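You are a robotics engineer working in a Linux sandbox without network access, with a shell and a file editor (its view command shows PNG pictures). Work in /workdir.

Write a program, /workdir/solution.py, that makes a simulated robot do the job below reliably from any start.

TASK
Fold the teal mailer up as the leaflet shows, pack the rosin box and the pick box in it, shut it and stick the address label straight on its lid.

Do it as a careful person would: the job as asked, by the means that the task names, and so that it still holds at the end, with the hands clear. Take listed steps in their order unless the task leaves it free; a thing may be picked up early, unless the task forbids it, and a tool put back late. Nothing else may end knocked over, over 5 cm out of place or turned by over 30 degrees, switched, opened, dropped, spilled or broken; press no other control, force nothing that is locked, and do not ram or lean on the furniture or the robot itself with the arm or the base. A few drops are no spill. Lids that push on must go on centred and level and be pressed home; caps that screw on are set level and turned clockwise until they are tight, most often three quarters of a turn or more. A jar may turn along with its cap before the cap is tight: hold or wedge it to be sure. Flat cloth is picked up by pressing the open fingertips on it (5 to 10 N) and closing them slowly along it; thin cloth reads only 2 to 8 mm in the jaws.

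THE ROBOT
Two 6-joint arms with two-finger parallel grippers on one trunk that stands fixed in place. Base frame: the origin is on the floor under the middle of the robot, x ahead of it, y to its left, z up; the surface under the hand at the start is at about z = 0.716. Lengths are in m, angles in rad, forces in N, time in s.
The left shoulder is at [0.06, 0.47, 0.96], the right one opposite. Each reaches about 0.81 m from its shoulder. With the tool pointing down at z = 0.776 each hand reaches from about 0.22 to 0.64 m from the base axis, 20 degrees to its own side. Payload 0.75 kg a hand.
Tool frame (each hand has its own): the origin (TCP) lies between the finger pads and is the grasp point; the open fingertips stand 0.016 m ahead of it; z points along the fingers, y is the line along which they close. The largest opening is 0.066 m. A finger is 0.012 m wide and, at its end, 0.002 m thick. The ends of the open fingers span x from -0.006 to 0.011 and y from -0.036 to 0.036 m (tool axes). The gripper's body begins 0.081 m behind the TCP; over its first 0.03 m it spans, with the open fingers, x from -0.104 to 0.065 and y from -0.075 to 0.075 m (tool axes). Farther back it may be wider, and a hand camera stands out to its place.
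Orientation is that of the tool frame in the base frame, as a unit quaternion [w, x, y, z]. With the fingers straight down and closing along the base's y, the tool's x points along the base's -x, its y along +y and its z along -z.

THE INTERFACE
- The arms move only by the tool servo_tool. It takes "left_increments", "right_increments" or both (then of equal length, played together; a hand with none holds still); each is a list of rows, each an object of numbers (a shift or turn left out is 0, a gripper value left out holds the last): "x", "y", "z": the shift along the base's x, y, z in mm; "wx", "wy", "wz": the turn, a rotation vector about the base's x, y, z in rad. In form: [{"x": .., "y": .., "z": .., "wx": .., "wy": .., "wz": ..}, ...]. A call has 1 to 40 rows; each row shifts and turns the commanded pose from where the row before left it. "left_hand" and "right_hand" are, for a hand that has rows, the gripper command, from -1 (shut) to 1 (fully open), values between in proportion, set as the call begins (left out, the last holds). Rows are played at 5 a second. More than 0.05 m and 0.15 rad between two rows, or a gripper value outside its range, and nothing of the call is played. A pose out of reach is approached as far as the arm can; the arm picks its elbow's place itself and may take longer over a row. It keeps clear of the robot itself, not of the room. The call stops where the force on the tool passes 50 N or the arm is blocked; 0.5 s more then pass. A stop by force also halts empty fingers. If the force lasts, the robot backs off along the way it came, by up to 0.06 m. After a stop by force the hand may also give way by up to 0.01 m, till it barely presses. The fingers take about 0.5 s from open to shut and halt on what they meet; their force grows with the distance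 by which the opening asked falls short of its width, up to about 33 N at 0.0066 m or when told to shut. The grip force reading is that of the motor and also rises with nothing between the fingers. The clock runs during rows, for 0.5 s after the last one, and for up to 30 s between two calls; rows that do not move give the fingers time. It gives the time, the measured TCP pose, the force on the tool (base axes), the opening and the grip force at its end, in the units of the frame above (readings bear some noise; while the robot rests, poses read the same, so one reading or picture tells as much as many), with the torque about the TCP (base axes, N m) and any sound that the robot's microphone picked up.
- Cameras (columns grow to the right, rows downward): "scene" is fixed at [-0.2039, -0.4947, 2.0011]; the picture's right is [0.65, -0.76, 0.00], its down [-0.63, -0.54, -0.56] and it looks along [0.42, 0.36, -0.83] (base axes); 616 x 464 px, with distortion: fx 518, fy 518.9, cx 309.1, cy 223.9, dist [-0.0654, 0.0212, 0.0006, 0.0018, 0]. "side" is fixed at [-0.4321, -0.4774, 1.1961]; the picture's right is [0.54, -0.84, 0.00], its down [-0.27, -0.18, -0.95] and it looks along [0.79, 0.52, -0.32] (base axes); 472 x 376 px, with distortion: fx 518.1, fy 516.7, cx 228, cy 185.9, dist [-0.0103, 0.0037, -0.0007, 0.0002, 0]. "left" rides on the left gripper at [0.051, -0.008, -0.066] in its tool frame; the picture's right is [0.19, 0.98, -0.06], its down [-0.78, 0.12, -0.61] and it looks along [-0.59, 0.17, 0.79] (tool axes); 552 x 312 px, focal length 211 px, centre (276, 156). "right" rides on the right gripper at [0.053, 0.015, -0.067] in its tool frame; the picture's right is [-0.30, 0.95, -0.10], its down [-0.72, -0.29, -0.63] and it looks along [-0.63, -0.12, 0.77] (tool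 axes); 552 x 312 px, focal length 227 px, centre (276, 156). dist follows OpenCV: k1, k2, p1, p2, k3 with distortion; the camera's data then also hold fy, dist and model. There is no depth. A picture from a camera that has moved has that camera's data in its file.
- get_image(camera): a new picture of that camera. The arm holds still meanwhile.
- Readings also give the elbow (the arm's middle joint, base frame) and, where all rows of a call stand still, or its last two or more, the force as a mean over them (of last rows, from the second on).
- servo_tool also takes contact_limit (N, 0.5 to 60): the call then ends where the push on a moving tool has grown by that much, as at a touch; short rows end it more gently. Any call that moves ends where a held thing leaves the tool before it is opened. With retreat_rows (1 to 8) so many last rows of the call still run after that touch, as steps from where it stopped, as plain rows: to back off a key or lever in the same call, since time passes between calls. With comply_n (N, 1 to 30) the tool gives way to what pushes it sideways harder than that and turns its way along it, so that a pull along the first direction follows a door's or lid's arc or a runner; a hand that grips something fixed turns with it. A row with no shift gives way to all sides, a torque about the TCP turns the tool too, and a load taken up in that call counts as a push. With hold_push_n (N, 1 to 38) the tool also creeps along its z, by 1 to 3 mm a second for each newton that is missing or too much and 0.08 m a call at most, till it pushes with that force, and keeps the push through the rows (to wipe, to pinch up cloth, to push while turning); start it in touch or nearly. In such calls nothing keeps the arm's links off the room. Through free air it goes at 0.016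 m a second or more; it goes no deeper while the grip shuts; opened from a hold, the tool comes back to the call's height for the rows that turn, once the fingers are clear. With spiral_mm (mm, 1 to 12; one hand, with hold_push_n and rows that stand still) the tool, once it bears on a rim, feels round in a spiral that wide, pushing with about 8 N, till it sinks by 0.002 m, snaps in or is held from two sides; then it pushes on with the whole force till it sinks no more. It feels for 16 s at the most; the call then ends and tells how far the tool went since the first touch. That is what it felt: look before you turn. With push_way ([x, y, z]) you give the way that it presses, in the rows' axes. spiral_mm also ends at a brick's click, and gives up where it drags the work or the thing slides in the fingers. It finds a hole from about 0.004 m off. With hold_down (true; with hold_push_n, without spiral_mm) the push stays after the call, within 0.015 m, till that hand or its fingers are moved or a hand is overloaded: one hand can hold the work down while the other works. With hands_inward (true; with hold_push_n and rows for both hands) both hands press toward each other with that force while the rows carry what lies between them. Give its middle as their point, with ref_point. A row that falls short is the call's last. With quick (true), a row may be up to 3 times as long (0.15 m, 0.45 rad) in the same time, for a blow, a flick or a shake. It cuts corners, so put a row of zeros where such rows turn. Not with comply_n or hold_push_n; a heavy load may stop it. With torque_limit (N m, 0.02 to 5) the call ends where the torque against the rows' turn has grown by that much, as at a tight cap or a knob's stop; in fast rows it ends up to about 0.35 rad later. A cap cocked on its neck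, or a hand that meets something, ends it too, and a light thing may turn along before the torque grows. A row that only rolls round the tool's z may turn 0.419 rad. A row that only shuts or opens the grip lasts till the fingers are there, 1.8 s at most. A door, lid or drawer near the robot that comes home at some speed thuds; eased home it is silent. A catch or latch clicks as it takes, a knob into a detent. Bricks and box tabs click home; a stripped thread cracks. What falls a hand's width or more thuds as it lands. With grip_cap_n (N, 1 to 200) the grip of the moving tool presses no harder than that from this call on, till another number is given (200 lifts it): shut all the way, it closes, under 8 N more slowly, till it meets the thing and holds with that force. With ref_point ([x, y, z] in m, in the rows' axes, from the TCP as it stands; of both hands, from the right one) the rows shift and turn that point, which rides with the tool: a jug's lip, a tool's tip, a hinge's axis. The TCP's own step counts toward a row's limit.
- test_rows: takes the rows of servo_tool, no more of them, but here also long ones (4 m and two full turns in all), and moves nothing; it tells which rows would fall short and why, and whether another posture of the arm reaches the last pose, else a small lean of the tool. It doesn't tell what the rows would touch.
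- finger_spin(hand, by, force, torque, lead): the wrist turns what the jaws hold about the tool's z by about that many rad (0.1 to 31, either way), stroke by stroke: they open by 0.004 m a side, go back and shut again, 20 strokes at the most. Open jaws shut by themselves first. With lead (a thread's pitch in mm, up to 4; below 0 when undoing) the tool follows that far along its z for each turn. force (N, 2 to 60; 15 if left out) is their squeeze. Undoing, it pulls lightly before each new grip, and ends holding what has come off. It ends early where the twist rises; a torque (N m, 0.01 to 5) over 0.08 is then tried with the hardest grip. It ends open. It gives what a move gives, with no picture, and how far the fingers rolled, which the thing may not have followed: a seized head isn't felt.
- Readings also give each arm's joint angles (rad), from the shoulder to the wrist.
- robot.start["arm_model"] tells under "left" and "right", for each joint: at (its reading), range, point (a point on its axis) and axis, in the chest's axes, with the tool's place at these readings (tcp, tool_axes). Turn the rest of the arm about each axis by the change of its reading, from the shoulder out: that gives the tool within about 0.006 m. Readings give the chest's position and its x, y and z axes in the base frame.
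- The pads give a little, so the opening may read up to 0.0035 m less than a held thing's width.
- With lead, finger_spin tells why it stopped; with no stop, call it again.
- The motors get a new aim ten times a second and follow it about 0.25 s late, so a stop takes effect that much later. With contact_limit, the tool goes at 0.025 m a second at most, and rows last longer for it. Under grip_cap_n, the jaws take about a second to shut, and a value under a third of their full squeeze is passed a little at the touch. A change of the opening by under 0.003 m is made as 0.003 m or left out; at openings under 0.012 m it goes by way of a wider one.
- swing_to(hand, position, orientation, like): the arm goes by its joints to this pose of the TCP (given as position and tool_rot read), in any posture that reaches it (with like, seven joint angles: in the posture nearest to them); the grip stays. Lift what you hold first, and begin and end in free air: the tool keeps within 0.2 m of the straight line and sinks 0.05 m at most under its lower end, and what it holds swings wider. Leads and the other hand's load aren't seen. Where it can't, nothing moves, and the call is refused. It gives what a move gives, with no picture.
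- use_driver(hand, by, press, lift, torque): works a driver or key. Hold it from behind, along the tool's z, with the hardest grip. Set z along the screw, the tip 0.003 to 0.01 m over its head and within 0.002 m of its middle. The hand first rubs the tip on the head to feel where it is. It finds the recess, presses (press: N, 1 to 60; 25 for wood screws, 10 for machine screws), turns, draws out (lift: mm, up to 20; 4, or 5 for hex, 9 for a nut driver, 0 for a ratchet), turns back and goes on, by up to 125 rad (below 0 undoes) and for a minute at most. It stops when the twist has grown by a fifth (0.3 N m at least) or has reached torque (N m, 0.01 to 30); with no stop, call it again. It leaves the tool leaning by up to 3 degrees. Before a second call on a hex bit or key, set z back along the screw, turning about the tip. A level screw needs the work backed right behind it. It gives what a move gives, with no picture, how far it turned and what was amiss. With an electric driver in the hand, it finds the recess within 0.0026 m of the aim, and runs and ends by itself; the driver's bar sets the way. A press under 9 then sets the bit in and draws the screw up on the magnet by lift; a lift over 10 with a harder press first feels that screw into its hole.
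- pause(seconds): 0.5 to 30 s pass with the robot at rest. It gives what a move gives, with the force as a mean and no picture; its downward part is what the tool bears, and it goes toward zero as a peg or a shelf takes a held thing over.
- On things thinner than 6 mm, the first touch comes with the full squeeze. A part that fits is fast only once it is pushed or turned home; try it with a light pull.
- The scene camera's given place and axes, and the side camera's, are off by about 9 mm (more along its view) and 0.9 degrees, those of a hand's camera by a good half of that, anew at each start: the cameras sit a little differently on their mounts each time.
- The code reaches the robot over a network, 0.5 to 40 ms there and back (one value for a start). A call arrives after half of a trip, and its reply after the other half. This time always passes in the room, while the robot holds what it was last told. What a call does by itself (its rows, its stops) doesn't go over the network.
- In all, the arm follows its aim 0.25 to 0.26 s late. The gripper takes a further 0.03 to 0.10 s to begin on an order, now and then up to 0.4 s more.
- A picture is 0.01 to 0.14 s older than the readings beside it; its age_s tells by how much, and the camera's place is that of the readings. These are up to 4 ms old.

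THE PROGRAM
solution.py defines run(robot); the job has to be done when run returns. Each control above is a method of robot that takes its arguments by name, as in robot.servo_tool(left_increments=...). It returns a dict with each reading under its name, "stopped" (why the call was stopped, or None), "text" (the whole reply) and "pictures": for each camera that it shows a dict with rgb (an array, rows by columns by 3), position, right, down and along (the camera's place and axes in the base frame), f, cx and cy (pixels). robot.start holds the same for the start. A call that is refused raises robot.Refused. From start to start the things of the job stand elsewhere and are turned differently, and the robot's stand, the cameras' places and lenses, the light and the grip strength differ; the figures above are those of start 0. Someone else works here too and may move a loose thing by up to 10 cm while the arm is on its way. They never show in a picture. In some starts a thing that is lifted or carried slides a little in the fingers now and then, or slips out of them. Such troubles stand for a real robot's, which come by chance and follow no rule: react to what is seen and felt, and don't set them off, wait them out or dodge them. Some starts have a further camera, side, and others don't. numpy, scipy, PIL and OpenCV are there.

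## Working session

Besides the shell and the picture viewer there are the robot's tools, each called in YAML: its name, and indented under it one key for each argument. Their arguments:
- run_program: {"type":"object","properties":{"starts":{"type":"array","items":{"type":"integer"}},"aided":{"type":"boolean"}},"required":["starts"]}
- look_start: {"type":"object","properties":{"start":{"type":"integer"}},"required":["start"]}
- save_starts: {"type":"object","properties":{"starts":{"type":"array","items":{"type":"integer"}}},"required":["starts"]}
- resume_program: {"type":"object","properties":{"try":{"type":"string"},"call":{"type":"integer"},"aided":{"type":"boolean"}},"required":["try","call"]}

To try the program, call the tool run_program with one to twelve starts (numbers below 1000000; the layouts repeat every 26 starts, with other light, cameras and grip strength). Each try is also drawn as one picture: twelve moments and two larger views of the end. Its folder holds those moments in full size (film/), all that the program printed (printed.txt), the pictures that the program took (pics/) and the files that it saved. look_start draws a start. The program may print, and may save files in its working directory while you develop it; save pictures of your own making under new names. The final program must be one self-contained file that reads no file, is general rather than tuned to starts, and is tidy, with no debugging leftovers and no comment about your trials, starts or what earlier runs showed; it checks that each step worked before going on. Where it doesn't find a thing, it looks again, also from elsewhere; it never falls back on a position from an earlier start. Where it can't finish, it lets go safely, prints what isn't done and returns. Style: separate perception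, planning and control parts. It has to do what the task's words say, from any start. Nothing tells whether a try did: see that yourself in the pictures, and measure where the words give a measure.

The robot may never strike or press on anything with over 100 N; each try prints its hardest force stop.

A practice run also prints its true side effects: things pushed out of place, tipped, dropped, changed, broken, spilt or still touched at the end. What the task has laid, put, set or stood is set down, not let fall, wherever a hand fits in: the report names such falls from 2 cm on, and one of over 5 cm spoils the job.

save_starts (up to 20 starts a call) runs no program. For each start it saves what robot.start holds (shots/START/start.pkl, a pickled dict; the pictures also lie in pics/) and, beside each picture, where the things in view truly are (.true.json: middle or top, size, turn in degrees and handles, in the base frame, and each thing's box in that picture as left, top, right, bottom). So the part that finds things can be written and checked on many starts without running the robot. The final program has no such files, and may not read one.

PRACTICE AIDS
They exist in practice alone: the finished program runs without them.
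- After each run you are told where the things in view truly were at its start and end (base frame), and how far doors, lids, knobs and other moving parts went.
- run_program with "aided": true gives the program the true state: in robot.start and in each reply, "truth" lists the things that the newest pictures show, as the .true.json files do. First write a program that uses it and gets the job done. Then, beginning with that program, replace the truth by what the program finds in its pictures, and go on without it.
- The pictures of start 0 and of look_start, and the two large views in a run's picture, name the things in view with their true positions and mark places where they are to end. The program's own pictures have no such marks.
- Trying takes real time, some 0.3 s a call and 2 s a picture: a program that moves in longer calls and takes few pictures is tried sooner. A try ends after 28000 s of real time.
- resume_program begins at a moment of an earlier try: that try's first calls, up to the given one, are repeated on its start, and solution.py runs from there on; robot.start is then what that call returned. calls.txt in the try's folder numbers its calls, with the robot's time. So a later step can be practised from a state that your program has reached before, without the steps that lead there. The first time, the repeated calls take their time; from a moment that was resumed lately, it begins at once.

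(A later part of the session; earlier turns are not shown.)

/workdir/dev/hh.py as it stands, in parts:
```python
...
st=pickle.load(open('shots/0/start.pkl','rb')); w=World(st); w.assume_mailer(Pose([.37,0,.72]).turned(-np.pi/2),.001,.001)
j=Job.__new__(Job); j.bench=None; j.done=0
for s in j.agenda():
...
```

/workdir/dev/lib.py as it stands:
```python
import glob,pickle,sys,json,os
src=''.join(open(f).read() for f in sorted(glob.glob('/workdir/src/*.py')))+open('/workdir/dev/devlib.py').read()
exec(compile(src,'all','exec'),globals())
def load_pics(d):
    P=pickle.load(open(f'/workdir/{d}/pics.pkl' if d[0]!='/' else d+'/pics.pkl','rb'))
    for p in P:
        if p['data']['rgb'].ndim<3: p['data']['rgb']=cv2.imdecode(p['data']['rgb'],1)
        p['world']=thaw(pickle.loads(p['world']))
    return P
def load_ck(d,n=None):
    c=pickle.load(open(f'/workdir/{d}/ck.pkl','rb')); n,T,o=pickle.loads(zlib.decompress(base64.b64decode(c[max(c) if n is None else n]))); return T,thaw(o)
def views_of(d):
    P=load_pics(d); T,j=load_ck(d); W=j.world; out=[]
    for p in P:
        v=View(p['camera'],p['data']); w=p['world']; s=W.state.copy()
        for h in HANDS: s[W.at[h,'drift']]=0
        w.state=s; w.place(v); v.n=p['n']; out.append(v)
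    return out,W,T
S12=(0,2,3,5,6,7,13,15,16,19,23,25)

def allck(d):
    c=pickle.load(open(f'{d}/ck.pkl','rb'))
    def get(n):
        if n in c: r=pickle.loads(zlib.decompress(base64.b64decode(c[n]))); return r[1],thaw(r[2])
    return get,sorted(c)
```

```bash
cd /workdir && sed -i 's/j.bench=None; j.done=0/j.bench=None; j.done=0; j.world=w/' dev/hh.py && timeout 500 python3 dev/hh.py 2>&1 | grep -B1 " mm" | cut -c1-150 | tail -40; cat src/*.py > solution.py; python3 -m py_compile solution.py; cat dev/sum.sh; sed -n 1,200p dev/devlib.py | cut -c1-220
```

```text
raise the back wall right
   21 mm right at 100,77,13 part -117,6,-150 other at -40,-15,5 pinch 1569
   15 mm right at 100,90,38 part -117,25,-150 other at -40,-15,5 pinch 1572
   22 mm right at 100,90,74 part -117,25,-109 other at -40,-15,5 raise_back_wall 1590
raise the back wall left
   21 mm left at -100,77,13 part -117,-6,-150 other at 40,-15,5 pinch 1569
   15 mm left at -100,90,38 part -117,-25,-150 other at 40,-15,5 pinch 1572
   22 mm left at -100,90,74 part -117,-25,-109 other at 40,-15,5 raise_back_wall 1590
raise the front wall right
   26 mm right at 55,-26,57 part -72,-25,-109 other at 0,15,5 raise_front_wall 1626
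   26 mm right at 55,-26,57 part -72,-25,-109 other at 0,15,5 raise_front_wall 1628
raise the front wall left
   26 mm left at -55,-26,57 part -72,25,-109 other at 0,15,5 raise_front_wall 1626
   26 mm left at -55,-26,57 part -72,25,-109 other at 0,15,5 raise_front_wall 1628
--
shut the lid right
   26 mm right at 0,-12,102 part -117,-6,-109 other at -87,-4,69 shut_lid 1830
   26 mm right at 0,-17,94 part -117,-25,-109 other at -87,-4,69 shut_lid 1832
   26 mm right at 0,-17,94 part -117,-25,-109 other at -87,-4,69 shut_lid 1832
   29 mm right at 0,-35,82 part -117,-25,-123 other at -87,-4,69 shut_lid 1836
   29 mm right at 0,-35,82 part -117,-25,-123 other at -87,-4,69 shut_lid 1837
   26 mm right at 0,-37,99 part -117,-25,-109 other at -87,-4,69 shut_lid 1840
shut the lid left
   26 mm left at 0,-12,102 part -117,6,-109 other at 87,-4,69 shut_lid 1830
   26 mm left at 0,-17,94 part -117,25,-109 other at 87,-4,69 shut_lid 1832
   26 mm left at 0,-17,94 part -117,25,-109 other at 87,-4,69 shut_lid 1832
   29 mm left at 0,-35,82 part -117,25,-123 other at 87,-4,69 shut_lid 1836
   29 mm left at 0,-35,82 part -117,25,-123 other at 87,-4,69 shut_lid 1837
   26 mm left at 0,-37,99 part -117,25,-109 other at 87,-4,69 shut_lid 1840
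--
lay the label on the lid right
   22 mm left at 0,1,139 part -10,-40,-15 other at 36,-35,116 line_up_label 2014
   22 mm right at 36,-35,116 part 5,34,0 other at 0,1,139 line_up_label 2016
   27 mm right at 36,-35,101 part 5,34,0 other at 0,1,139 lay_label 2034
   18 mm left at 3,7,86 part -8,-26,-10 other at 36,-35,68 lay_label 2035
   18 mm left at 3,8,64 part -15,-34,-29 other at 36,-35,68 lay_label 2036
press the label down left
   29 mm left at 14,-5,116 part -117,-25,-150 other at 225,-72,150 press_label 2051
#!/bin/bash
# sum.sh [run number] : troubles and end state of each try of a batch
cd /workdir; R=${1:-$(ls runs | tail -1 | cut -c1-3)}
for d in runs/${R}_*; do echo "== $d $(grep -c '^# [0-9]* \(drag\|carry\)' $d/log.txt) slides; last $(grep '^#' $d/log.txt | tail -1)"; grep -E "TROUBLE|EXC|passed its limit|blocked|out of reach" $d/log.txt | grep -v "swing tour\|inspect recover" | sed 's/|.*stopped in/ stopped in/; s/(the readings.*//' | cut -c1-140 | head -${HEAD:-8}; done
# ---------------------------------------------------------------- development only
import pickle, base64, zlib, traceback, time
np.set_printoptions(linewidth=200, suppress=True)
TN={'front':'front wall','back':'back wall','lid':'lid','tuck':'tuck flap'}
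for _s in HANDS: TN.update({f'{_s} front ear':f'{_s} front ear',f'{_s} back ear':f'{_s} back ear',f'{_s} outer':f'{_s} outer wall',f'{_s} top':f'{_s} wall top',f'{_s} inner':f'{_s} inner wall',f'{_s} wing':f'{_s} lid win
SHORT={n:''.join(w[0] for w in n.split()).upper() if ' ' in n else n for n in TN}
iv=lambda v:','.join(str(int(round(x))) for x in v)
class Spy:
    def __init__(s,robot):
        s.robot=robot; s.start=robot.start; s.Refused=robot.Refused; s.n=0; s.f=open('log.txt','w'); s.T={}; s.world=None; s.pics=[]; s.take(robot.start); s.goal={}; s.old=[]; s.wid={}
    def p(s,*a): print(*a,file=s.f,flush=True)
    def take(s,r):
        for t in r.get('truth') or []: s.T[t['name']]=t
        s.fresh={t['name'] for t in r.get('truth') or []}
    def state(s):
        m=s.T.get('teal mailer')
        if not m: return ''
        return ' '.join(f"{SHORT[n]}={s.T['teal mailer '+t]['now']:.0f}"+('' if 'teal mailer '+t in s.fresh else '?') for n,t in TN.items() if abs(s.T.get('teal mailer '+t,{}).get('now',0))>0.6)+f" M{','.join(str(round(v
    def servo_tool(s,**kw):
        r=s.robot.servo_tool(**kw); s.n+=1; s.take(r); s.last=kw; s.r=r
        return r
    def after(s):
        r=s.r; w=s.world; o=f'{s.n} '
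        for h in HANDS:
            if h+'_increments' in s.last:
                t=w.mailer.inverse()*w.tip(h); o+=f"{h[0].upper()} {iv(t.p*1e3)} "
                e=w.mailer.R.T@(w.tip(h).p-s.goal[h].p)*1e3 if h in s.goal else np.zeros(3); F=w.mailer.R.T@r[h+'_contact_force']
                o+=(f"e{iv(e)} " if np.linalg.norm(e)>2 else '')+(f"F{iv(F)} " if np.linalg.norm(F)>15 else '')+(f"w{r[h+'_width']*1e3:.1f} " if abs(r[h+'_width']-s.wid.get(h,9))>4e-4 else ''); s.wid[h]=r[h+'_width']
        ex=[l for l in r['text'].split('\n') if not l.startswith(('left_','right_','t:','chest','stops so')) and 'allow' not in l]
        st=s.state().split(); old=getattr(s,'old',[]); s.old=st; s.p(' '.join(o.split()).replace('[ ','[').replace(' ]',']').replace('. ',' ').replace('.]',']'),'|',*[v for v in st if v.rstrip('?') not in [o.rstrip('?') 
    def get_image(s,camera):
        r=s.robot.get_image(camera=camera); s.n+=1; s.take(r); s.lastpic=r['pictures'][camera]
        if s.world is not None: s.pics.append(dict(n=s.n,camera=camera,data={**r['pictures'][camera],'rgb':cv2.imencode('.png',r['pictures'][camera]['rgb'])[1]},world=pickle.dumps(freeze(s.world)),truth=dict(s.T)))
        return r
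    def __getattr__(s,k):
        def f(**kw):
            r=getattr(s.robot,k)(**kw); s.n+=1; s.take(r); s.p(s.n,k,[l for l in r['text'].split('\n') if not l.startswith(('left_','right_','t:','chest'))]); return r
        return f
def freeze(o):
    if isinstance(o,Spy): return ('@spy',)
    if type(o).__name__ in globals() and isinstance(globals()[type(o).__name__],type) and hasattr(o,'__dict__'): return ('@',type(o).__name__,id(o),{k:freeze(v) for k,v in o.__dict__.items()})
    if isinstance(o,dict): return {k:freeze(v) for k,v in o.items() if k not in('pictures',)}
    if type(o) in(list,tuple): return type(o)(freeze(v) for v in o)
    return o
def thaw(o,spy=None,memo=None):
    memo={} if memo is None else memo
    if isinstance(o,tuple) and len(o) and isinstance(o[0],str) and o[0]=='@spy': return spy
    if isinstance(o,tuple) and len(o) and isinstance(o[0],str) and o[0]=='@':
        if o[2] not in memo:
            c=globals()[o[1]]; x=memo[o[2]]=c.__new__(c); x.__dict__.update({k:thaw(v,spy,memo) for k,v in o[3].items()})
        return memo[o[2]]
    if isinstance(o,dict): return {k:thaw(v,spy,memo) for k,v in o.items()}
    if type(o) in(list,tuple): return type(o)(thaw(v,spy,memo) for v in o)
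    return o
def overlay(world,view,raw=None):
    im=np.ascontiguousarray((view.rgb if raw is None else raw)[:,:,::-1]).astype('u1'); im=cv2.resize(im,None,fx=2,fy=2,interpolation=cv2.INTER_CUBIC); world.place(view)
    poses=panel_poses(world.mailer,world.creases)
    for n,pn in PANELS.items():
        P=poses[n](pn.outline)
        for a,b in zip(P,np.roll(P,-1,0)):
            Q=a+np.linspace(0,1,max(2,int(np.linalg.norm(b-a)/0.004)))[:,None]*(b-a)
            for u in view.project(Q[view.shows(Q,0)]): cv2.circle(im,tuple((u*2+.5).round().astype(int).tolist()),1,(255,255,255),-1)
    if hasattr(view,'matches'):
        for u,n,o,f in zip(*view.matches[:4]): cv2.circle(im,tuple(((u+n*o*f)*2+.5).round().astype(int).tolist()),2,(0,255,0) if f and abs(o)<1.2 else (0,0,255),-1)
    return im[::-1,::-1] if view.camera in HANDS else im
def instrument(spy):
    call,move,see,find=Arms._call,Arms.move,World.see_mailer,World.find_mailer; seen=[]
    def _call(self,**kw):
        r=call(self,**kw); spy.world=self.world; spy.after(); return r
    def _move(self,paths,*a,**kw):
        autock(self)
        spy.goal={h:p if isinstance(p,Pose) else list(p)[-1] for h,p in paths.items()}; return move(self,paths,*a,**kw)
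    def tell(self,*a):
        m=spy.T.get('teal mailer'); tr=lambda n:spy.T.get('teal mailer '+TN[n],{}).get('now',0)
        spy.p('  see',*a,*([f"err {iv((self.mailer.p-m['centre'])[:2]*1e3)}/{self.mailer.yaw/DEG-m['yaw']:.1f}",*[f'{SHORT[n]}{v/DEG-tr(n):+.0f}' for n,v in self.creases.items() if abs(v/DEG-tr(n))>(12 if n[-3:] in('ear'
    def _see(self,view,*a,**kw):
        r=see(self,view,*a,**kw)
        if seen: seen.append(r)
        elif view.camera in HANDS: tell(self,view.camera[:2],f'{r[0]}/{r[1]}')
        return r
    def _find(self,views,guesses):
        seen[:]=[0]; r=find(self,views,guesses); t=np.reshape(seen[1:],(-1,len(views),2)).sum(1); seen[:]=[]; tell(self,*[f'{a}/{b}' for a,b in t]); return r
    World.find_mailer=_find
    jp=Arms.joint_path
    def _jp(self,hand,*a,**kw):
        q=jp(self,hand,*a,**kw)
        if q is not None and (q[:,4].min()<.25 or self.world.arms[hand].slack(q)<.06): spy.p('   tight',hand,'j5',q[:,4].min().round(2),'slack',self.world.arms[hand].slack(q).round(2))
        return q
    Arms.joint_path=_jp; grip=Arms.grip
    def _grip(self,*a,**kw): autock(self); return grip(self,*a,**kw)
    Arms._call,Arms.move,World.see_mailer,Arms.grip=_call,_move,_see,_grip
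def checkpoint(name,obj):
    open(f'ck_{name}.txt','w').write(f'{SPY.n}\n'+base64.b64encode(zlib.compress(pickle.dumps((SPY.n,SPY.T,freeze(obj))))).decode()); SPY.p('CHECKPOINT',name,SPY.n)
CK={}
def autock(a):
    SPY.a=a; CK[SPY.n]=base64.b64encode(zlib.compress(pickle.dumps((SPY.n,SPY.T,freeze(getattr(SPY,'job',None) if 'job' in SPY.__dict__ else a))),1)).decode()
def restore():
    SPY.n,T,o=pickle.loads(zlib.decompress(base64.b64decode(STATE))); SPY.T={**T,**SPY.T}; return thaw(o,SPY)
def snap(*cams):
    for c in cams:
        im=SPY.get_image(camera=c)['pictures'][c]['rgb'][:,:,::-1]; cv2.imwrite(f's{SPY.n:03d}_{c}.jpg',im[::-1,::-1] if c in HANDS else im,[1,95])
    SPY.p(SPY.n,'snap',*cams,'|',SPY.state())
def run(robot):
    global SPY
    SPY=Spy(robot); instrument(SPY)
    try: main(SPY)
    except Exception as e:
        tb=traceback.extract_tb(e.__traceback__)[2:]; SPY.p('EXC',repr(e),'>'.join(t.name for t in tb)); SPY.p('  ',*[t.line[:150] for t in tb if t.name not in('go','fly','_move','move','_rows','settle','reach')][-1:])
        t=e.__traceback__
        while t.tb_next: t=t.tb_next
        q=t.tb_frame.f_locals.get('path')
        if isinstance(q,np.ndarray): SPY.p('  q',q.min(0).round(2),q.max(0).round(2))
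    finally:
        pickle.dump(SPY.pics,open('pics.pkl','wb'))
        if 'a' in SPY.__dict__: autock(SPY.a)
        pickle.dump(CK,open('ck.pkl','wb'))
```

run_program:
  starts: [314,315,318,319,322,324,325,326,331,332,333,337]
  aided: false

```text
start 314: the program ran to its end; ended at 1362 s after 645 calls; force stops 0; side effects: none; picture: runs/120_start314/film.png
truly, at the start (base frame, m): teal mailer middle [0.346, -0.091, 0.73], turned -128.0 degrees; rosin box middle [0.319, 0.278, 0.74], turned -120.0 degrees; teal mailer inside top [0.349, -0.094, 0.732], turned -128.0 degrees; pick box middle [0.414, 0.218, 0.738], turned -131.0 degrees; address label middle [0.234, -0.382, 0.804], turned -88.0 degrees; teal mailer right lid wing middle [0.415, -0.278, 0.73], turned to 0.0 degrees (shut 90.0, open 0.0); teal mailer right back ear middle [0.342, -0.233, 0.73], turned to 0.0 degrees (shut 90.0, open 0.0); teal mailer lid middle [0.48, -0.195, 0.73], turned to -0.0 degrees (shut 90.0, open 0.0); teal mailer back wall middle [0.413, -0.144, 0.73], turned to -0.0 degrees (shut 90.0, open 0.0); teal mailer tuck flap middle [0.543, -0.245, 0.73], turned to -0.0 degrees (shut 90.0, open 0.0); label feeder middle [0.274, -0.38, 0.766], turned -88.0 degrees; teal mailer left front ear middle [0.35, 0.05, 0.73], turned to -0.0 degrees (shut 90.0, open 0.0); teal mailer right outer wall middle [0.269, -0.19, 0.73], turned to -0.0 degrees (shut 90.0, open 0.0); teal mailer left inner wall middle [0.465, 0.062, 0.73], turned to 0.0 degrees (shut 90.0, open 0.0); teal mailer right wall top middle [0.248, -0.217, 0.73], turned to 0.0 degrees (shut 90.0, open 0.0); teal mailer left wall top middle [0.444, 0.035, 0.73], turned to 0.0 degrees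 (shut 90.0, open 0.0)
truly, at the end (base frame, m): address label middle [0.398, 0.006, 0.793], turned -89.0 degrees; teal mailer left wall top middle [0.395, 0.117, 0.793], turned to 93.3 degrees (shut 90.0, open 0.0); teal mailer right wall top middle [0.399, -0.063, 0.793], turned to 93.1 degrees (shut 90.0, open 0.0); teal mailer left outer wall middle [0.395, 0.121, 0.762], turned to 89.6 degrees (shut 90.0, open 0.0); teal mailer right outer wall middle [0.399, -0.066, 0.762], turned to 89.6 degrees (shut 90.0, open 0.0); teal mailer left inner wall middle [0.395, 0.114, 0.762], turned to 86.0 degrees (shut 90.0, open 0.0); teal mailer left lid wing middle [0.396, 0.108, 0.768], turned to 93.2 degrees (shut 90.0, open 0.0); teal mailer right inner wall middle [0.399, -0.059, 0.762], turned to 86.2 degrees (shut 90.0, open 0.0); teal mailer right lid wing middle [0.4, -0.053, 0.768], turned to 93.7 degrees (shut 90.0, open 0.0); label feeder middle [0.305, -0.382, 0.766], turned -74.0 degrees; teal mailer lid middle [0.398, 0.027, 0.791], turned to 91.5 degrees (shut 90.0, open 0.0); teal mailer front wall middle [0.343, 0.026, 0.761], turned to 89.4 degrees (shut 90.0, open 0.0); mailer leaflet middle [0.649, 0.289, 0.861], turned -116.0 degrees
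truly, parts that move: teal mailer right lid wing turns from 90 (shut) to 0 (open) degrees: 0 at the start, -11.5 to 167.2 on the way, 93.7 at the end; teal mailer right back ear turns from 90 (shut) to 0 (open) degrees: 0 at the start, -31.4 to 165.7 on the way, 89.5 at the end; teal mailer lid turns from 90 (shut) to 0 (open) degrees: -0 at the start, -3.9 to 91.5 on the way, 91.5 at the end; teal mailer back wall turns from 90 (shut) to 0 (open) degrees: -0 at the start, -0 to 149.5 on the way, 91 at the end; teal mailer tuck flap turns from 90 (shut) to 0 (open) degrees: -0 at the start, -0 to 125.3 on the way, 88.1 at the end; teal mailer left front ear turns from 90 (shut) to 0 (open) degrees: -0 at the start, -26.1 to 165.3 on the way, 89.5 at the end; teal mailer right outer wall turns from 90 (shut) to 0 (open) degrees: -0 at the start, -0.1 to 90.5 on the way, 89.6 at the end; teal mailer left inner wall turns from 90 (shut) to 0 (open) degrees: 0 at the start, -0.1 to 119.1 on the way, 86 at the end
Done: the mailer is folded, packed, shut and labelled.

start 315: the program ran to its end; ended at 1449 s after 695 calls; force stops 0; side effects: none; picture: runs/120_start315/film.png
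truly, at the start (base frame, m): teal mailer middle [0.329, -0.173, 0.724], turned -88.0 degrees; rosin box middle [0.344, 0.181, 0.733], turned -124.0 degrees; teal mailer inside top [0.333, -0.173, 0.726], turned -88.0 degrees; pick box middle [0.439, 0.17, 0.732], turned 140.0 degrees; address label middle [0.272, -0.466, 0.798], turned -111.0 degrees; teal mailer left inner wall middle [0.322, 0.021, 0.724], turned to 0.0 degrees (shut 90.0, open 0.0); teal mailer left wall top middle [0.323, -0.014, 0.724], turned to 0.0 degrees (shut 90.0, open 0.0); teal mailer left outer wall middle [0.324, -0.049, 0.724], turned to -0.0 degrees (shut 90.0, open 0.0); teal mailer left back ear middle [0.409, -0.057, 0.724], turned to 0.0 degrees (shut 90.0, open 0.0); teal mailer left front ear middle [0.241, -0.063, 0.724], turned to -0.0 degrees (shut 90.0, open 0.0); teal mailer left lid wing middle [0.495, -0.062, 0.724], turned to 0.0 degrees (shut 90.0, open 0.0); teal mailer right back ear middle [0.417, -0.284, 0.724], turned to 0.0 degrees (shut 90.0, open 0.0); teal mailer right outer wall middle [0.334, -0.298, 0.724], turned to -0.0 degrees (shut 90.0, open 0.0); teal mailer right wall top middle [0.335, -0.333, 0.724], turned to 0.0 degrees (shut 90.0, open 0.0); teal mailer right inner wall middle [0.336, -0.367, 0.724], turned to 0.0 degrees (shut 90.0, open 0.0); teal mailer right lid wing middle [0.502, -0.272, 0.724], turned to 0.0 degrees (shut 90.0, open 0.0)
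truly, at the end (base frame, m): address label middle [0.392, -0.015, 0.787], turned -88.0 degrees; teal mailer right wall top middle [0.392, -0.088, 0.787], turned to 93.3 degrees (shut 90.0, open 0.0); teal mailer left wall top middle [0.39, 0.092, 0.787], turned to 93.2 degrees (shut 90.0, open 0.0); teal mailer right outer wall middle [0.392, -0.091, 0.756], turned to 89.6 degrees (shut 90.0, open 0.0); teal mailer left outer wall middle [0.39, 0.096, 0.756], turned to 89.6 degrees (shut 90.0, open 0.0); teal mailer right inner wall middle [0.392, -0.084, 0.756], turned to 86.0 degrees (shut 90.0, open 0.0); teal mailer right lid wing middle [0.393, -0.079, 0.762], turned to 92.7 degrees (shut 90.0, open 0.0); teal mailer left inner wall middle [0.39, 0.089, 0.756], turned to 86.2 degrees (shut 90.0, open 0.0); teal mailer left lid wing middle [0.392, 0.083, 0.762], turned to 92.1 degrees (shut 90.0, open 0.0); teal mailer lid middle [0.391, 0.002, 0.785], turned to 91.5 degrees (shut 90.0, open 0.0); teal mailer front wall middle [0.337, 0.002, 0.755], turned to 89.4 degrees (shut 90.0, open 0.0); label feeder middle [0.351, -0.489, 0.76], turned -94.0 degrees
truly, parts that move: teal mailer left inner wall turns from 90 (shut) to 0 (open) degrees: 0 at the start, 0 to 115.3 on the way, 86.2 at the end; teal mailer left wall top turns from 90 (shut) to 0 (open) degrees: 0 at the start, -0.3 to 95 on the way, 93.2 at the end; teal mailer left outer wall turns from 90 (shut) to 0 (open) degrees: -0 at the start, -0.1 to 91.6 on the way, 89.6 at the end; teal mailer left back ear turns from 90 (shut) to 0 (open) degrees: 0 at the start, -31.7 to 166.1 on the way, 89.5 at the end; teal mailer left front ear turns from 90 (shut) to 0 (open) degrees: -0 at the start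, -27.7 to 165.1 on the way, 90 at the end; teal mailer left lid wing turns from 90 (shut) to 0 (open) degrees: 0 at the start, -14.9 to 165.8 on the way, 92.1 at the end; teal mailer right back ear turns from 90 (shut) to 0 (open) degrees: 0 at the start, -30.2 to 165.8 on the way, 89.5 at the end; teal mailer right outer wall turns from 90 (shut) to 0 (open) degrees: -0 at the start, -0.1 to 90.5 on the way, 89.6 at the end
A try to raise the back wall went wrong: the back crease is at 0 degrees.
Done: the mailer is folded, packed, shut and labelled.

start 318: the program ran to its end; ended at 1362 s after 671 calls; force stops 0; side effects: none; picture: runs/120_start318/film.png
truly, at the start (base frame, m): teal mailer middle [0.29, -0.133, 0.719], turned -85.0 degrees; rosin box middle [0.231, 0.133, 0.729], turned -71.0 degrees; teal mailer inside top [0.294, -0.132, 0.721], turned -85.0 degrees; pick box middle [0.398, 0.095, 0.728], turned -173.0 degrees; address label middle [0.273, -0.479, 0.793], turned -59.0 degrees; label feeder middle [0.308, -0.459, 0.755], turned -59.0 degrees; teal mailer left back ear middle [0.364, -0.012, 0.719], turned to 0.0 degrees (shut 90.0, open 0.0); teal mailer left wall top middle [0.276, 0.027, 0.719], turned to 0.0 degrees (shut 90.0, open 0.0); teal mailer left inner wall middle [0.273, 0.061, 0.719], turned to 0.0 degrees (shut 90.0, open 0.0); teal mailer left outer wall middle [0.279, -0.008, 0.719], turned to -0.0 degrees (shut 90.0, open 0.0); teal mailer left lid wing middle [0.45, -0.013, 0.719], turned to 0.0 degrees (shut 90.0, open 0.0); teal mailer right inner wall middle [0.307, -0.326, 0.719], turned to 0.0 degrees (shut 90.0, open 0.0); teal mailer back wall middle [0.375, -0.125, 0.719], turned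 to -0.0 degrees (shut 90.0, open 0.0); teal mailer left front ear middle [0.196, -0.027, 0.719], turned to -0.0 degrees (shut 90.0, open 0.0); teal mailer right wall top middle [0.304, -0.292, 0.719], turned to 0.0 degrees (shut 90.0, open 0.0); teal mailer lid middle [0.459, -0.118, 0.719], turned to -0.0 degrees (shut 90.0, open 0.0)
truly, at the end (base frame, m): address label middle [0.359, -0.038, 0.782], turned -80.0 degrees; teal mailer left wall top middle [0.344, 0.069, 0.782], turned to 93.0 degrees (shut 90.0, open 0.0); teal mailer right wall top middle [0.37, -0.11, 0.782], turned to 93.6 degrees (shut 90.0, open 0.0); teal mailer left outer wall middle [0.343, 0.072, 0.751], turned to 89.6 degrees (shut 90.0, open 0.0); teal mailer right outer wall middle [0.371, -0.113, 0.751], turned to 89.6 degrees (shut 90.0, open 0.0); teal mailer left inner wall middle [0.344, 0.065, 0.751], turned to 86.3 degrees (shut 90.0, open 0.0); teal mailer left lid wing middle [0.346, 0.059, 0.757], turned to 94.6 degrees (shut 90.0, open 0.0); teal mailer right inner wall middle [0.37, -0.106, 0.751], turned to 85.8 degrees (shut 90.0, open 0.0); teal mailer right lid wing middle [0.37, -0.1, 0.757], turned to 93.0 degrees (shut 90.0, open 0.0); label feeder middle [0.308, -0.459, 0.755], turned -59.0 degrees; teal mailer lid middle [0.357, -0.02, 0.78], turned to 91.5 degrees (shut 90.0, open 0.0); teal mailer front wall middle [0.303, -0.028, 0.75], turned to 89.4 degrees (shut 90.0, open 0.0); mailer leaflet middle [0.533, 0.399, 0.85], turned -88.0 degrees
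truly, parts that move: teal mailer left back ear turns from 90 (shut) to 0 (open) degrees: 0 at the start, -32.8 to 168.3 on the way, 89.5 at the end; teal mailer left wall top turns from 90 (shut) to 0 (open) degrees: 0 at the start, -0.1 to 95.2 on the way, 93 at the end; teal mailer left inner wall turns from 90 (shut) to 0 (open) degrees: 0 at the start, 0 to 116.9 on the way, 86.3 at the end; teal mailer left outer wall turns from 90 (shut) to 0 (open) degrees: -0 at the start, -0.3 to 91.4 on the way, 89.6 at the end; teal mailer left lid wing turns from 90 (shut) to 0 (open) degrees: 0 at the start, -10 to 165.9 on the way, 94.6 at the end; teal mailer right inner wall turns from 90 (shut) to 0 (open) degrees: 0 at the start, -0.1 to 119.2 on the way, 85.8 at the end; teal mailer back wall turns from 90 (shut) to 0 (open) degrees: -0 at the start, -0 to 142.8 on the way, 91 at the end; teal mailer left front ear turns from 90 (shut) to 0 (open) degrees: -0 at the start, -41.6 to 167.6 on the way, 89.5 at the end
A try to shut the lid went wrong: the lid crease is at 83 degrees.
Done: the mailer is folded, packed, shut and labelled.

start 319: the program ran to its end; ended at 1307 s after 627 calls; force stops 0; side effects: none; picture: runs/120_start319/film.png
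truly, at the start (base frame, m): teal mailer middle [0.283, -0.007, 0.722], turned -63.0 degrees; rosin box middle [0.273, 0.249, 0.731], turned -117.0 degrees; teal mailer inside top [0.287, -0.005, 0.724], turned -63.0 degrees; pick box middle [0.363, 0.273, 0.731], turned -54.0 degrees; address label middle [0.373, -0.358, 0.796], turned -94.0 degrees; teal mailer right inner wall middle [0.372, -0.18, 0.722], turned to 0.0 degrees (shut 90.0, open 0.0); teal mailer right wall top middle [0.356, -0.149, 0.722], turned to 0.0 degrees (shut 90.0, open 0.0); teal mailer right outer wall middle [0.34, -0.118, 0.722], turned to -0.0 degrees (shut 90.0, open 0.0); teal mailer right back ear middle [0.41, -0.07, 0.722], turned to 0.0 degrees (shut 90.0, open 0.0); teal mailer left lid wing middle [0.386, 0.164, 0.722], turned to 0.0 degrees (shut 90.0, open 0.0); teal mailer right front ear middle [0.26, -0.147, 0.722], turned to -0.0 degrees (shut 90.0, open 0.0); teal mailer left back ear middle [0.306, 0.133, 0.722], turned to 0.0 degrees (shut 90.0, open 0.0); label feeder middle [0.414, -0.362, 0.758], turned -94.0 degrees; teal mailer lid middle [0.434, 0.07, 0.722], turned to -0.0 degrees (shut 90.0, open 0.0); teal mailer right lid wing middle [0.482, -0.023, 0.722], turned to 0.0 degrees (shut 90.0, open 0.0); teal mailer tuck flap middle [0.505, 0.107, 0.722], turned to -0.0 degrees (shut 90.0, open 0.0)
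truly, at the end (base frame, m): address label middle [0.376, -0.017, 0.785], turned -80.0 degrees; teal mailer left wall top middle [0.357, 0.09, 0.785], turned to 93.1 degrees (shut 90.0, open 0.0); teal mailer right wall top middle [0.385, -0.088, 0.785], turned to 93.9 degrees (shut 90.0, open 0.0); label feeder middle [0.414, -0.362, 0.758], turned -94.0 degrees; teal mailer left outer wall middle [0.357, 0.093, 0.754], turned to 89.6 degrees (shut 90.0, open 0.0); teal mailer right outer wall middle [0.386, -0.091, 0.754], turned to 89.6 degrees (shut 90.0, open 0.0); teal mailer left inner wall middle [0.358, 0.086, 0.754], turned to 86.3 degrees (shut 90.0, open 0.0); teal mailer left lid wing middle [0.36, 0.082, 0.76], turned to 91.7 degrees (shut 90.0, open 0.0); teal mailer right inner wall middle [0.385, -0.084, 0.754], turned to 85.4 degrees (shut 90.0, open 0.0); teal mailer right lid wing middle [0.385, -0.079, 0.76], turned to 91.9 degrees (shut 90.0, open 0.0); teal mailer lid middle [0.372, 0.001, 0.783], turned to 91.5 degrees (shut 90.0, open 0.0); teal mailer front wall middle [0.318, -0.008, 0.753], turned to 89.4 degrees (shut 90.0, open 0.0); teal mailer back wall middle [0.424, 0.009, 0.754], turned to 91.0 degrees (shut 90.0, open 0.0); mailer leaflet middle [0.535, 0.46, 0.853], turned -88.0 degrees
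truly, parts that move: teal mailer right inner wall turns from 90 (shut) to 0 (open) degrees: 0 at the start, -0.1 to 116.4 on the way, 85.4 at the end; teal mailer right wall top turns from 90 (shut) to 0 (open) degrees: 0 at the start, -0.2 to 98.2 on the way, 93.9 at the end; teal mailer right outer wall turns from 90 (shut) to 0 (open) degrees: -0 at the start, -0.1 to 90.4 on the way, 89.6 at the end; teal mailer right back ear turns from 90 (shut) to 0 (open) degrees: 0 at the start, -31.6 to 166.6 on the way, 89.5 at the end; teal mailer left lid wing turns from 90 (shut) to 0 (open) degrees: 0 at the start, -1.1 to 164.8 on the way, 91.7 at the end; teal mailer right front ear turns from 90 (shut) to 0 (open) degrees: -0 at the start, -62.8 to 172 on the way, 89.5 at the end; teal mailer left back ear turns from 90 (shut) to 0 (open) degrees: 0 at the start, -34.3 to 167.7 on the way, 89.7 at the end; teal mailer lid turns from 90 (shut) to 0 (open) degrees: -0 at the start, -4.4 to 91.5 on the way, 91.5 at the end
Done: the mailer is folded, packed, shut and labelled.

start 322: the program ran to its end; ended at 1433 s after 700 calls; force stops 0; side effects: none; picture: runs/120_start322/film.png
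truly, at the start (base frame, m): teal mailer middle [0.298, 0.086, 0.724], turned -125.0 degrees; rosin box middle [0.242, 0.283, 0.734], turned -93.0 degrees; teal mailer inside top [0.301, 0.084, 0.726], turned -125.0 degrees; pick box middle [0.332, 0.329, 0.734], turned -100.0 degrees; address label middle [0.336, -0.336, 0.798], turned -102.0 degrees; teal mailer right back ear middle [0.3, -0.055, 0.724], turned to 0.0 degrees (shut 90.0, open 0.0); teal mailer right outer wall middle [0.225, -0.016, 0.724], turned to -0.0 degrees (shut 90.0, open 0.0); teal mailer right wall top middle [0.205, -0.044, 0.724], turned to 0.0 degrees (shut 90.0, open 0.0); teal mailer back wall middle [0.368, 0.036, 0.724], turned to -0.0 degrees (shut 90.0, open 0.0); mailer leaflet middle [0.557, 0.493, 0.856], turned -95.0 degrees; teal mailer right inner wall middle [0.185, -0.072, 0.724], turned to 0.0 degrees (shut 90.0, open 0.0); teal mailer right lid wing middle [0.375, -0.098, 0.724], turned to 0.0 degrees (shut 90.0, open 0.0); teal mailer right front ear middle [0.163, 0.042, 0.724], turned to -0.0 degrees (shut 90.0, open 0.0); teal mailer lid middle [0.436, -0.012, 0.724], turned to -0.0 degrees (shut 90.0, open 0.0); teal mailer front wall middle [0.229, 0.136, 0.724], turned to 0.0 degrees (shut 90.0, open 0.0); teal mailer left back ear middle [0.432, 0.13, 0.724], turned to 0.0 degrees (shut 90.0, open 0.0)
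truly, at the end (base frame, m): address label middle [0.385, 0.0, 0.787], turned -79.0 degrees; label feeder middle [0.376, -0.344, 0.76], turned -102.0 degrees; teal mailer left wall top middle [0.371, 0.107, 0.787], turned to 93.2 degrees (shut 90.0, open 0.0); teal mailer right wall top middle [0.396, -0.072, 0.787], turned to 93.3 degrees (shut 90.0, open 0.0); teal mailer left outer wall middle [0.371, 0.11, 0.756], turned to 89.6 degrees (shut 90.0, open 0.0); teal mailer right outer wall middle [0.396, -0.075, 0.756], turned to 89.6 degrees (shut 90.0, open 0.0); teal mailer left inner wall middle [0.372, 0.103, 0.756], turned to 86.1 degrees (shut 90.0, open 0.0); teal mailer left lid wing middle [0.374, 0.098, 0.762], turned to 92.7 degrees (shut 90.0, open 0.0); teal mailer right inner wall middle [0.395, -0.068, 0.756], turned to 86.0 degrees (shut 90.0, open 0.0); teal mailer right lid wing middle [0.396, -0.062, 0.762], turned to 93.6 degrees (shut 90.0, open 0.0); teal mailer lid middle [0.384, 0.018, 0.785], turned to 91.5 degrees (shut 90.0, open 0.0); teal mailer front wall middle [0.33, 0.01, 0.756], turned to 89.4 degrees (shut 90.0, open 0.0); mailer leaflet middle [0.557, 0.493, 0.856], turned -95.0 degrees
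truly, parts that move: teal mailer right back ear turns from 90 (shut) to 0 (open) degrees: 0 at the start, -32.2 to 165.5 on the way, 89.5 at the end; teal mailer right outer wall turns from 90 (shut) to 0 (open) degrees: -0 at the start, -0.1 to 90.5 on the way, 89.6 at the end; teal mailer right wall top turns from 90 (shut) to 0 (open) degrees: 0 at the start, -0.3 to 94.9 on the way, 93.3 at the end; teal mailer back wall turns from 90 (shut) to 0 (open) degrees: -0 at the start, -0 to 143.5 on the way, 91 at the end; teal mailer right inner wall turns from 90 (shut) to 0 (open) degrees: 0 at the start, 0 to 117.6 on the way, 86 at the end; teal mailer right lid wing turns from 90 (shut) to 0 (open) degrees: 0 at the start, -18 to 167.8 on the way, 93.6 at the end; teal mailer right front ear turns from 90 (shut) to 0 (open) degrees: -0 at the start, -48.1 to 166.6 on the way, 89.5 at the end; teal mailer lid turns from 90 (shut) to 0 (open) degrees: -0 at the start, -3.7 to 91.5 on the way, 91.5 at the end
A try to raise the back wall went wrong: the back crease is at -1 degrees.
Done: the mailer is folded, packed, shut and labelled.

start 324: the program ran to its end; ended at 1234 s after 610 calls; force stops 0; side effects: none; picture: runs/120_start324/film.png
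truly, at the start (base frame, m): teal mailer middle [0.293, -0.004, 0.716], turned -66.0 degrees; rosin box middle [0.268, 0.266, 0.725], turned -104.0 degrees; teal mailer inside top [0.297, -0.002, 0.717], turned -66.0 degrees; pick box middle [0.361, 0.269, 0.724], turned -63.0 degrees; address label middle [0.381, -0.346, 0.789], turned -74.0 degrees; teal mailer right outer wall middle [0.345, -0.118, 0.716], turned to -0.0 degrees (shut 90.0, open 0.0); teal mailer right wall top middle [0.359, -0.15, 0.716], turned to 0.0 degrees (shut 90.0, open 0.0); teal mailer right back ear middle [0.417, -0.073, 0.716], turned to 0.0 degrees (shut 90.0, open 0.0); teal mailer right inner wall middle [0.373, -0.181, 0.716], turned to 0.0 degrees (shut 90.0, open 0.0); teal mailer right front ear middle [0.263, -0.142, 0.716], turned to -0.0 degrees (shut 90.0, open 0.0); teal mailer left lid wing middle [0.404, 0.162, 0.716], turned to 0.0 degrees (shut 90.0, open 0.0); teal mailer back wall middle [0.371, 0.031, 0.716], turned to -0.0 degrees (shut 90.0, open 0.0); teal mailer front wall middle [0.215, -0.039, 0.716], turned to 0.0 degrees (shut 90.0, open 0.0); teal mailer left back ear middle [0.323, 0.134, 0.716], turned to 0.0 degrees (shut 90.0, open 0.0); teal mailer right lid wing middle [0.491, -0.03, 0.716], turned to 0.0 degrees (shut 90.0, open 0.0); teal mailer left wall top middle [0.227, 0.142, 0.716], turned to 0.0 degrees (shut 90.0, open 0.0)
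truly, at the end (base frame, m): address label middle [0.399, 0.007, 0.778], turned -90.0 degrees; teal mailer left wall top middle [0.396, 0.116, 0.779], turned to 93.0 degrees (shut 90.0, open 0.0); teal mailer right wall top middle [0.396, -0.064, 0.779], turned to 93.2 degrees (shut 90.0, open 0.0); teal mailer left outer wall middle [0.396, 0.12, 0.748], turned to 89.6 degrees (shut 90.0, open 0.0); teal mailer right outer wall middle [0.396, -0.067, 0.748], turned to 89.6 degrees (shut 90.0, open 0.0); teal mailer left inner wall middle [0.396, 0.113, 0.747], turned to 86.3 degrees (shut 90.0, open 0.0); teal mailer left lid wing middle [0.397, 0.107, 0.753], turned to 91.8 degrees (shut 90.0, open 0.0); teal mailer right inner wall middle [0.396, -0.06, 0.747], turned to 86.1 degrees (shut 90.0, open 0.0); teal mailer right lid wing middle [0.397, -0.055, 0.753], turned to 92.4 degrees (shut 90.0, open 0.0); label feeder middle [0.42, -0.335, 0.752], turned -74.0 degrees; teal mailer lid middle [0.396, 0.026, 0.776], turned to 91.5 degrees (shut 90.0, open 0.0); teal mailer front wall middle [0.342, 0.026, 0.747], turned to 89.4 degrees (shut 90.0, open 0.0); mailer leaflet middle [0.544, 0.549, 0.847], turned -93.0 degrees
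truly, parts that move: teal mailer right outer wall turns from 90 (shut) to 0 (open) degrees: -0 at the start, -0.1 to 90.5 on the way, 89.6 at the end; teal mailer right wall top turns from 90 (shut) to 0 (open) degrees: 0 at the start, -0.3 to 98 on the way, 93.2 at the end; teal mailer right back ear turns from 90 (shut) to 0 (open) degrees: 0 at the start, -31 to 166.6 on the way, 89.5 at the end; teal mailer right inner wall turns from 90 (shut) to 0 (open) degrees: 0 at the start, 0 to 119.4 on the way, 86.1 at the end; teal mailer right front ear turns from 90 (shut) to 0 (open) degrees: -0 at the start, -58.6 to 166.7 on the way, 89.6 at the end; teal mailer left lid wing turns from 90 (shut) to 0 (open) degrees: 0 at the start, -1.4 to 165.7 on the way, 91.8 at the end; teal mailer back wall turns from 90 (shut) to 0 (open) degrees: -0 at the start, -0 to 149.2 on the way, 91 at the end; teal mailer front wall turns from 90 (shut) to 0 (open) degrees: 0 at the start, 0 to 156.5 on the way, 89.4 at the end
Done: the mailer is folded, packed, shut and labelled.

start 325: the program ran to its end; ended at 1568 s after 750 calls; force stops 0; side effects: none; picture: runs/120_start325/film.png
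truly, at the start (base frame, m): teal mailer middle [0.331, 0.014, 0.727], turned -101.0 degrees; rosin box middle [0.228, 0.272, 0.736], turned -67.0 degrees; teal mailer inside top [0.335, 0.014, 0.729], turned -101.0 degrees; pick box middle [0.398, 0.339, 0.735], turned 32.0 degrees; address label middle [0.462, -0.254, 0.801], turned -101.0 degrees; teal mailer right outer wall middle [0.308, -0.109, 0.727], turned to -0.0 degrees (shut 90.0, open 0.0); teal mailer right wall top middle [0.301, -0.143, 0.727], turned to 0.0 degrees (shut 90.0, open 0.0); teal mailer right back ear middle [0.393, -0.113, 0.727], turned to 0.0 degrees (shut 90.0, open 0.0); teal mailer right inner wall middle [0.295, -0.177, 0.727], turned to 0.0 degrees (shut 90.0, open 0.0); teal mailer right front ear middle [0.227, -0.082, 0.727], turned to -0.0 degrees (shut 90.0, open 0.0); teal mailer back wall middle [0.415, -0.001, 0.727], turned to -0.0 degrees (shut 90.0, open 0.0); teal mailer right lid wing middle [0.478, -0.12, 0.727], turned to 0.0 degrees (shut 90.0, open 0.0); teal mailer front wall middle [0.247, 0.03, 0.727], turned to 0.0 degrees (shut 90.0, open 0.0); teal mailer left inner wall middle [0.366, 0.205, 0.727], turned to 0.0 degrees (shut 90.0, open 0.0); teal mailer lid middle [0.497, -0.017, 0.727], turned to -0.0 degrees (shut 90.0, open 0.0); teal mailer left wall top middle [0.36, 0.171, 0.727], turned to 0.0 degrees (shut 90.0, open 0.0)
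truly, at the end (base frame, m): address label middle [0.357, 0.02, 0.79], turned -88.0 degrees; teal mailer left wall top middle [0.353, 0.127, 0.79], turned to 93.1 degrees (shut 90.0, open 0.0); teal mailer right wall top middle [0.359, -0.053, 0.79], turned to 93.6 degrees (shut 90.0, open 0.0); teal mailer left outer wall middle [0.353, 0.131, 0.759], turned to 89.6 degrees (shut 90.0, open 0.0); teal mailer right outer wall middle [0.359, -0.056, 0.759], turned to 89.6 degrees (shut 90.0, open 0.0); teal mailer left inner wall middle [0.353, 0.123, 0.759], turned to 86.3 degrees (shut 90.0, open 0.0); teal mailer left lid wing middle [0.355, 0.118, 0.765], turned to 92.8 degrees (shut 90.0, open 0.0); teal mailer right inner wall middle [0.359, -0.049, 0.759], turned to 85.8 degrees (shut 90.0, open 0.0); teal mailer right lid wing middle [0.36, -0.044, 0.765], turned to 92.5 degrees (shut 90.0, open 0.0); label feeder middle [0.502, -0.262, 0.763], turned -101.0 degrees; teal mailer lid middle [0.357, 0.037, 0.788], turned to 91.5 degrees (shut 90.0, open 0.0); teal mailer front wall middle [0.302, 0.035, 0.758], turned to 89.4 degrees (shut 90.0, open 0.0); mailer leaflet middle [0.55, 0.561, 0.858], turned -75.0 degrees
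truly, parts that move: teal mailer right outer wall turns from 90 (shut) to 0 (open) degrees: -0 at the start, -0.1 to 90.5 on the way, 89.6 at the end; teal mailer right wall top turns from 90 (shut) to 0 (open) degrees: 0 at the start, -0.3 to 95 on the way, 93.6 at the end; teal mailer right back ear turns from 90 (shut) to 0 (open) degrees: 0 at the start, -35.1 to 165.5 on the way, 89.8 at the end; teal mailer right inner wall turns from 90 (shut) to 0 (open) degrees: 0 at the start, -0.1 to 111.3 on the way, 85.8 at the end; teal mailer right front ear turns from 90 (shut) to 0 (open) degrees: -0 at the start, -70.1 to 172 on the way, 89.8 at the end; teal mailer back wall turns from 90 (shut) to 0 (open) degrees: -0 at the start, -0 to 145.4 on the way, 91 at the end; teal mailer right lid wing turns from 90 (shut) to 0 (open) degrees: 0 at the start, -4 to 165.4 on the way, 92.5 at the end; teal mailer front wall turns from 90 (shut) to 0 (open) degrees: 0 at the start, 0 to 160.1 on the way, 89.4 at the end
A try to fold the right ears in went wrong: the right front ear crease is at 52 degrees.
Done: the mailer is folded, packed, shut and labelled.

start 326: the program ran to its end; ended at 1278 s after 629 calls; force stops 0; side effects: none; picture: runs/120_start326/film.png
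truly, at the start (base frame, m): teal mailer middle [0.314, -0.022, 0.718], turned -128.0 degrees; rosin box middle [0.353, 0.271, 0.728], turned -127.0 degrees; teal mailer inside top [0.317, -0.025, 0.719], turned -128.0 degrees; pick box middle [0.474, 0.27, 0.726], turned 116.0 degrees; address label middle [0.277, -0.346, 0.792], turned -104.0 degrees; teal mailer left inner wall middle [0.435, 0.13, 0.718], turned to 0.0 degrees (shut 90.0, open 0.0); teal mailer left front ear middle [0.319, 0.119, 0.718], turned to -0.0 degrees (shut 90.0, open 0.0); teal mailer left wall top middle [0.413, 0.103, 0.718], turned to 0.0 degrees (shut 90.0, open 0.0); teal mailer left outer wall middle [0.392, 0.076, 0.718], turned to -0.0 degrees (shut 90.0, open 0.0); teal mailer right back ear middle [0.309, -0.164, 0.718], turned to 0.0 degrees (shut 90.0, open 0.0); teal mailer left back ear middle [0.451, 0.015, 0.718], turned to 0.0 degrees (shut 90.0, open 0.0); teal mailer front wall middle [0.247, 0.031, 0.718], turned to 0.0 degrees (shut 90.0, open 0.0); teal mailer right lid wing middle [0.382, -0.21, 0.718], turned to 0.0 degrees (shut 90.0, open 0.0); teal mailer back wall middle [0.381, -0.075, 0.718], turned to -0.0 degrees (shut 90.0, open 0.0); teal mailer right outer wall middle [0.236, -0.12, 0.718], turned to -0.0 degrees (shut 90.0, open 0.0); teal mailer right wall top middle [0.215, -0.148, 0.718], turned to 0.0 degrees (shut 90.0, open 0.0)
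truly, at the end (base frame, m): address label middle [0.396, -0.015, 0.78], turned -86.0 degrees; teal mailer left wall top middle [0.394, 0.094, 0.781], turned to 93.7 degrees (shut 90.0, open 0.0); label feeder middle [0.346, -0.361, 0.754], turned -92.0 degrees; teal mailer right wall top middle [0.396, -0.086, 0.781], turned to 93.4 degrees (shut 90.0, open 0.0); teal mailer left outer wall middle [0.394, 0.098, 0.75], turned to 89.6 degrees (shut 90.0, open 0.0); teal mailer right outer wall middle [0.396, -0.089, 0.75], turned to 89.6 degrees (shut 90.0, open 0.0); teal mailer left inner wall middle [0.394, 0.09, 0.75], turned to 85.7 degrees (shut 90.0, open 0.0); teal mailer left lid wing middle [0.395, 0.085, 0.756], turned to 93.3 degrees (shut 90.0, open 0.0); teal mailer right inner wall middle [0.396, -0.082, 0.75], turned to 86.0 degrees (shut 90.0, open 0.0); teal mailer right lid wing middle [0.397, -0.077, 0.756], turned to 92.6 degrees (shut 90.0, open 0.0); teal mailer lid middle [0.395, 0.004, 0.779], turned to 91.5 degrees (shut 90.0, open 0.0); teal mailer front wall middle [0.341, 0.003, 0.749], turned to 89.4 degrees (shut 90.0, open 0.0); teal mailer back wall middle [0.448, 0.005, 0.75], turned to 91.0 degrees (shut 90.0, open 0.0)
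truly, parts that move: teal mailer left inner wall turns from 90 (shut) to 0 (open) degrees: 0 at the start, -0.1 to 117.9 on the way, 85.7 at the end; teal mailer left front ear turns from 90 (shut) to 0 (open) degrees: -0 at the start, -26.8 to 165.9 on the way, 89.5 at the end; teal mailer left wall top turns from 90 (shut) to 0 (open) degrees: 0 at the start, -0.3 to 95.1 on the way, 93.7 at the end; teal mailer left outer wall turns from 90 (shut) to 0 (open) degrees: -0 at the start, -0.1 to 91.2 on the way, 89.6 at the end; teal mailer right back ear turns from 90 (shut) to 0 (open) degrees: 0 at the start, -32.6 to 166.7 on the way, 89.5 at the end; teal mailer left back ear turns from 90 (shut) to 0 (open) degrees: 0 at the start, -34.4 to 166.6 on the way, 90 at the end; teal mailer front wall turns from 90 (shut) to 0 (open) degrees: 0 at the start, 0 to 147.7 on the way, 89.4 at the end; teal mailer right lid wing turns from 90 (shut) to 0 (open) degrees: 0 at the start, -17.1 to 166.7 on the way, 92.6 at the end
Done: the mailer is folded, packed, shut and labelled.

start 331: the program ran to its end; ended at 1340 s after 647 calls; force stops 0; side effects: none; picture: runs/120_start331/film.png
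truly, at the start (base frame, m): teal mailer middle [0.309, 0.104, 0.723], turned -87.0 degrees; rosin box middle [0.378, 0.304, 0.732], turned -77.0 degrees; teal mailer inside top [0.313, 0.104, 0.724], turned -87.0 degrees; pick box middle [0.477, 0.3, 0.732], turned -99.0 degrees; address label middle [0.271, -0.239, 0.796], turned -125.0 degrees; teal mailer left back ear middle [0.386, 0.223, 0.723], turned to 0.0 degrees (shut 90.0, open 0.0); teal mailer left lid wing middle [0.472, 0.219, 0.723], turned to 0.0 degrees (shut 90.0, open 0.0); teal mailer left inner wall middle [0.297, 0.298, 0.723], turned to 0.0 degrees (shut 90.0, open 0.0); teal mailer left wall top middle [0.299, 0.264, 0.723], turned to 0.0 degrees (shut 90.0, open 0.0); teal mailer left outer wall middle [0.301, 0.229, 0.723], turned to -0.0 degrees (shut 90.0, open 0.0); teal mailer right wall top middle [0.318, -0.055, 0.723], turned to 0.0 degrees (shut 90.0, open 0.0); teal mailer right outer wall middle [0.316, -0.021, 0.723], turned to -0.0 degrees (shut 90.0, open 0.0); teal mailer right inner wall middle [0.32, -0.09, 0.723], turned to 0.0 degrees (shut 90.0, open 0.0); teal mailer right front ear middle [0.232, -0.014, 0.723], turned to -0.0 degrees (shut 90.0, open 0.0); teal mailer right back ear middle [0.4, -0.004, 0.723], turned to 0.0 degrees (shut 90.0, open 0.0); label feeder middle [0.304, -0.262, 0.759], turned -125.0 degrees
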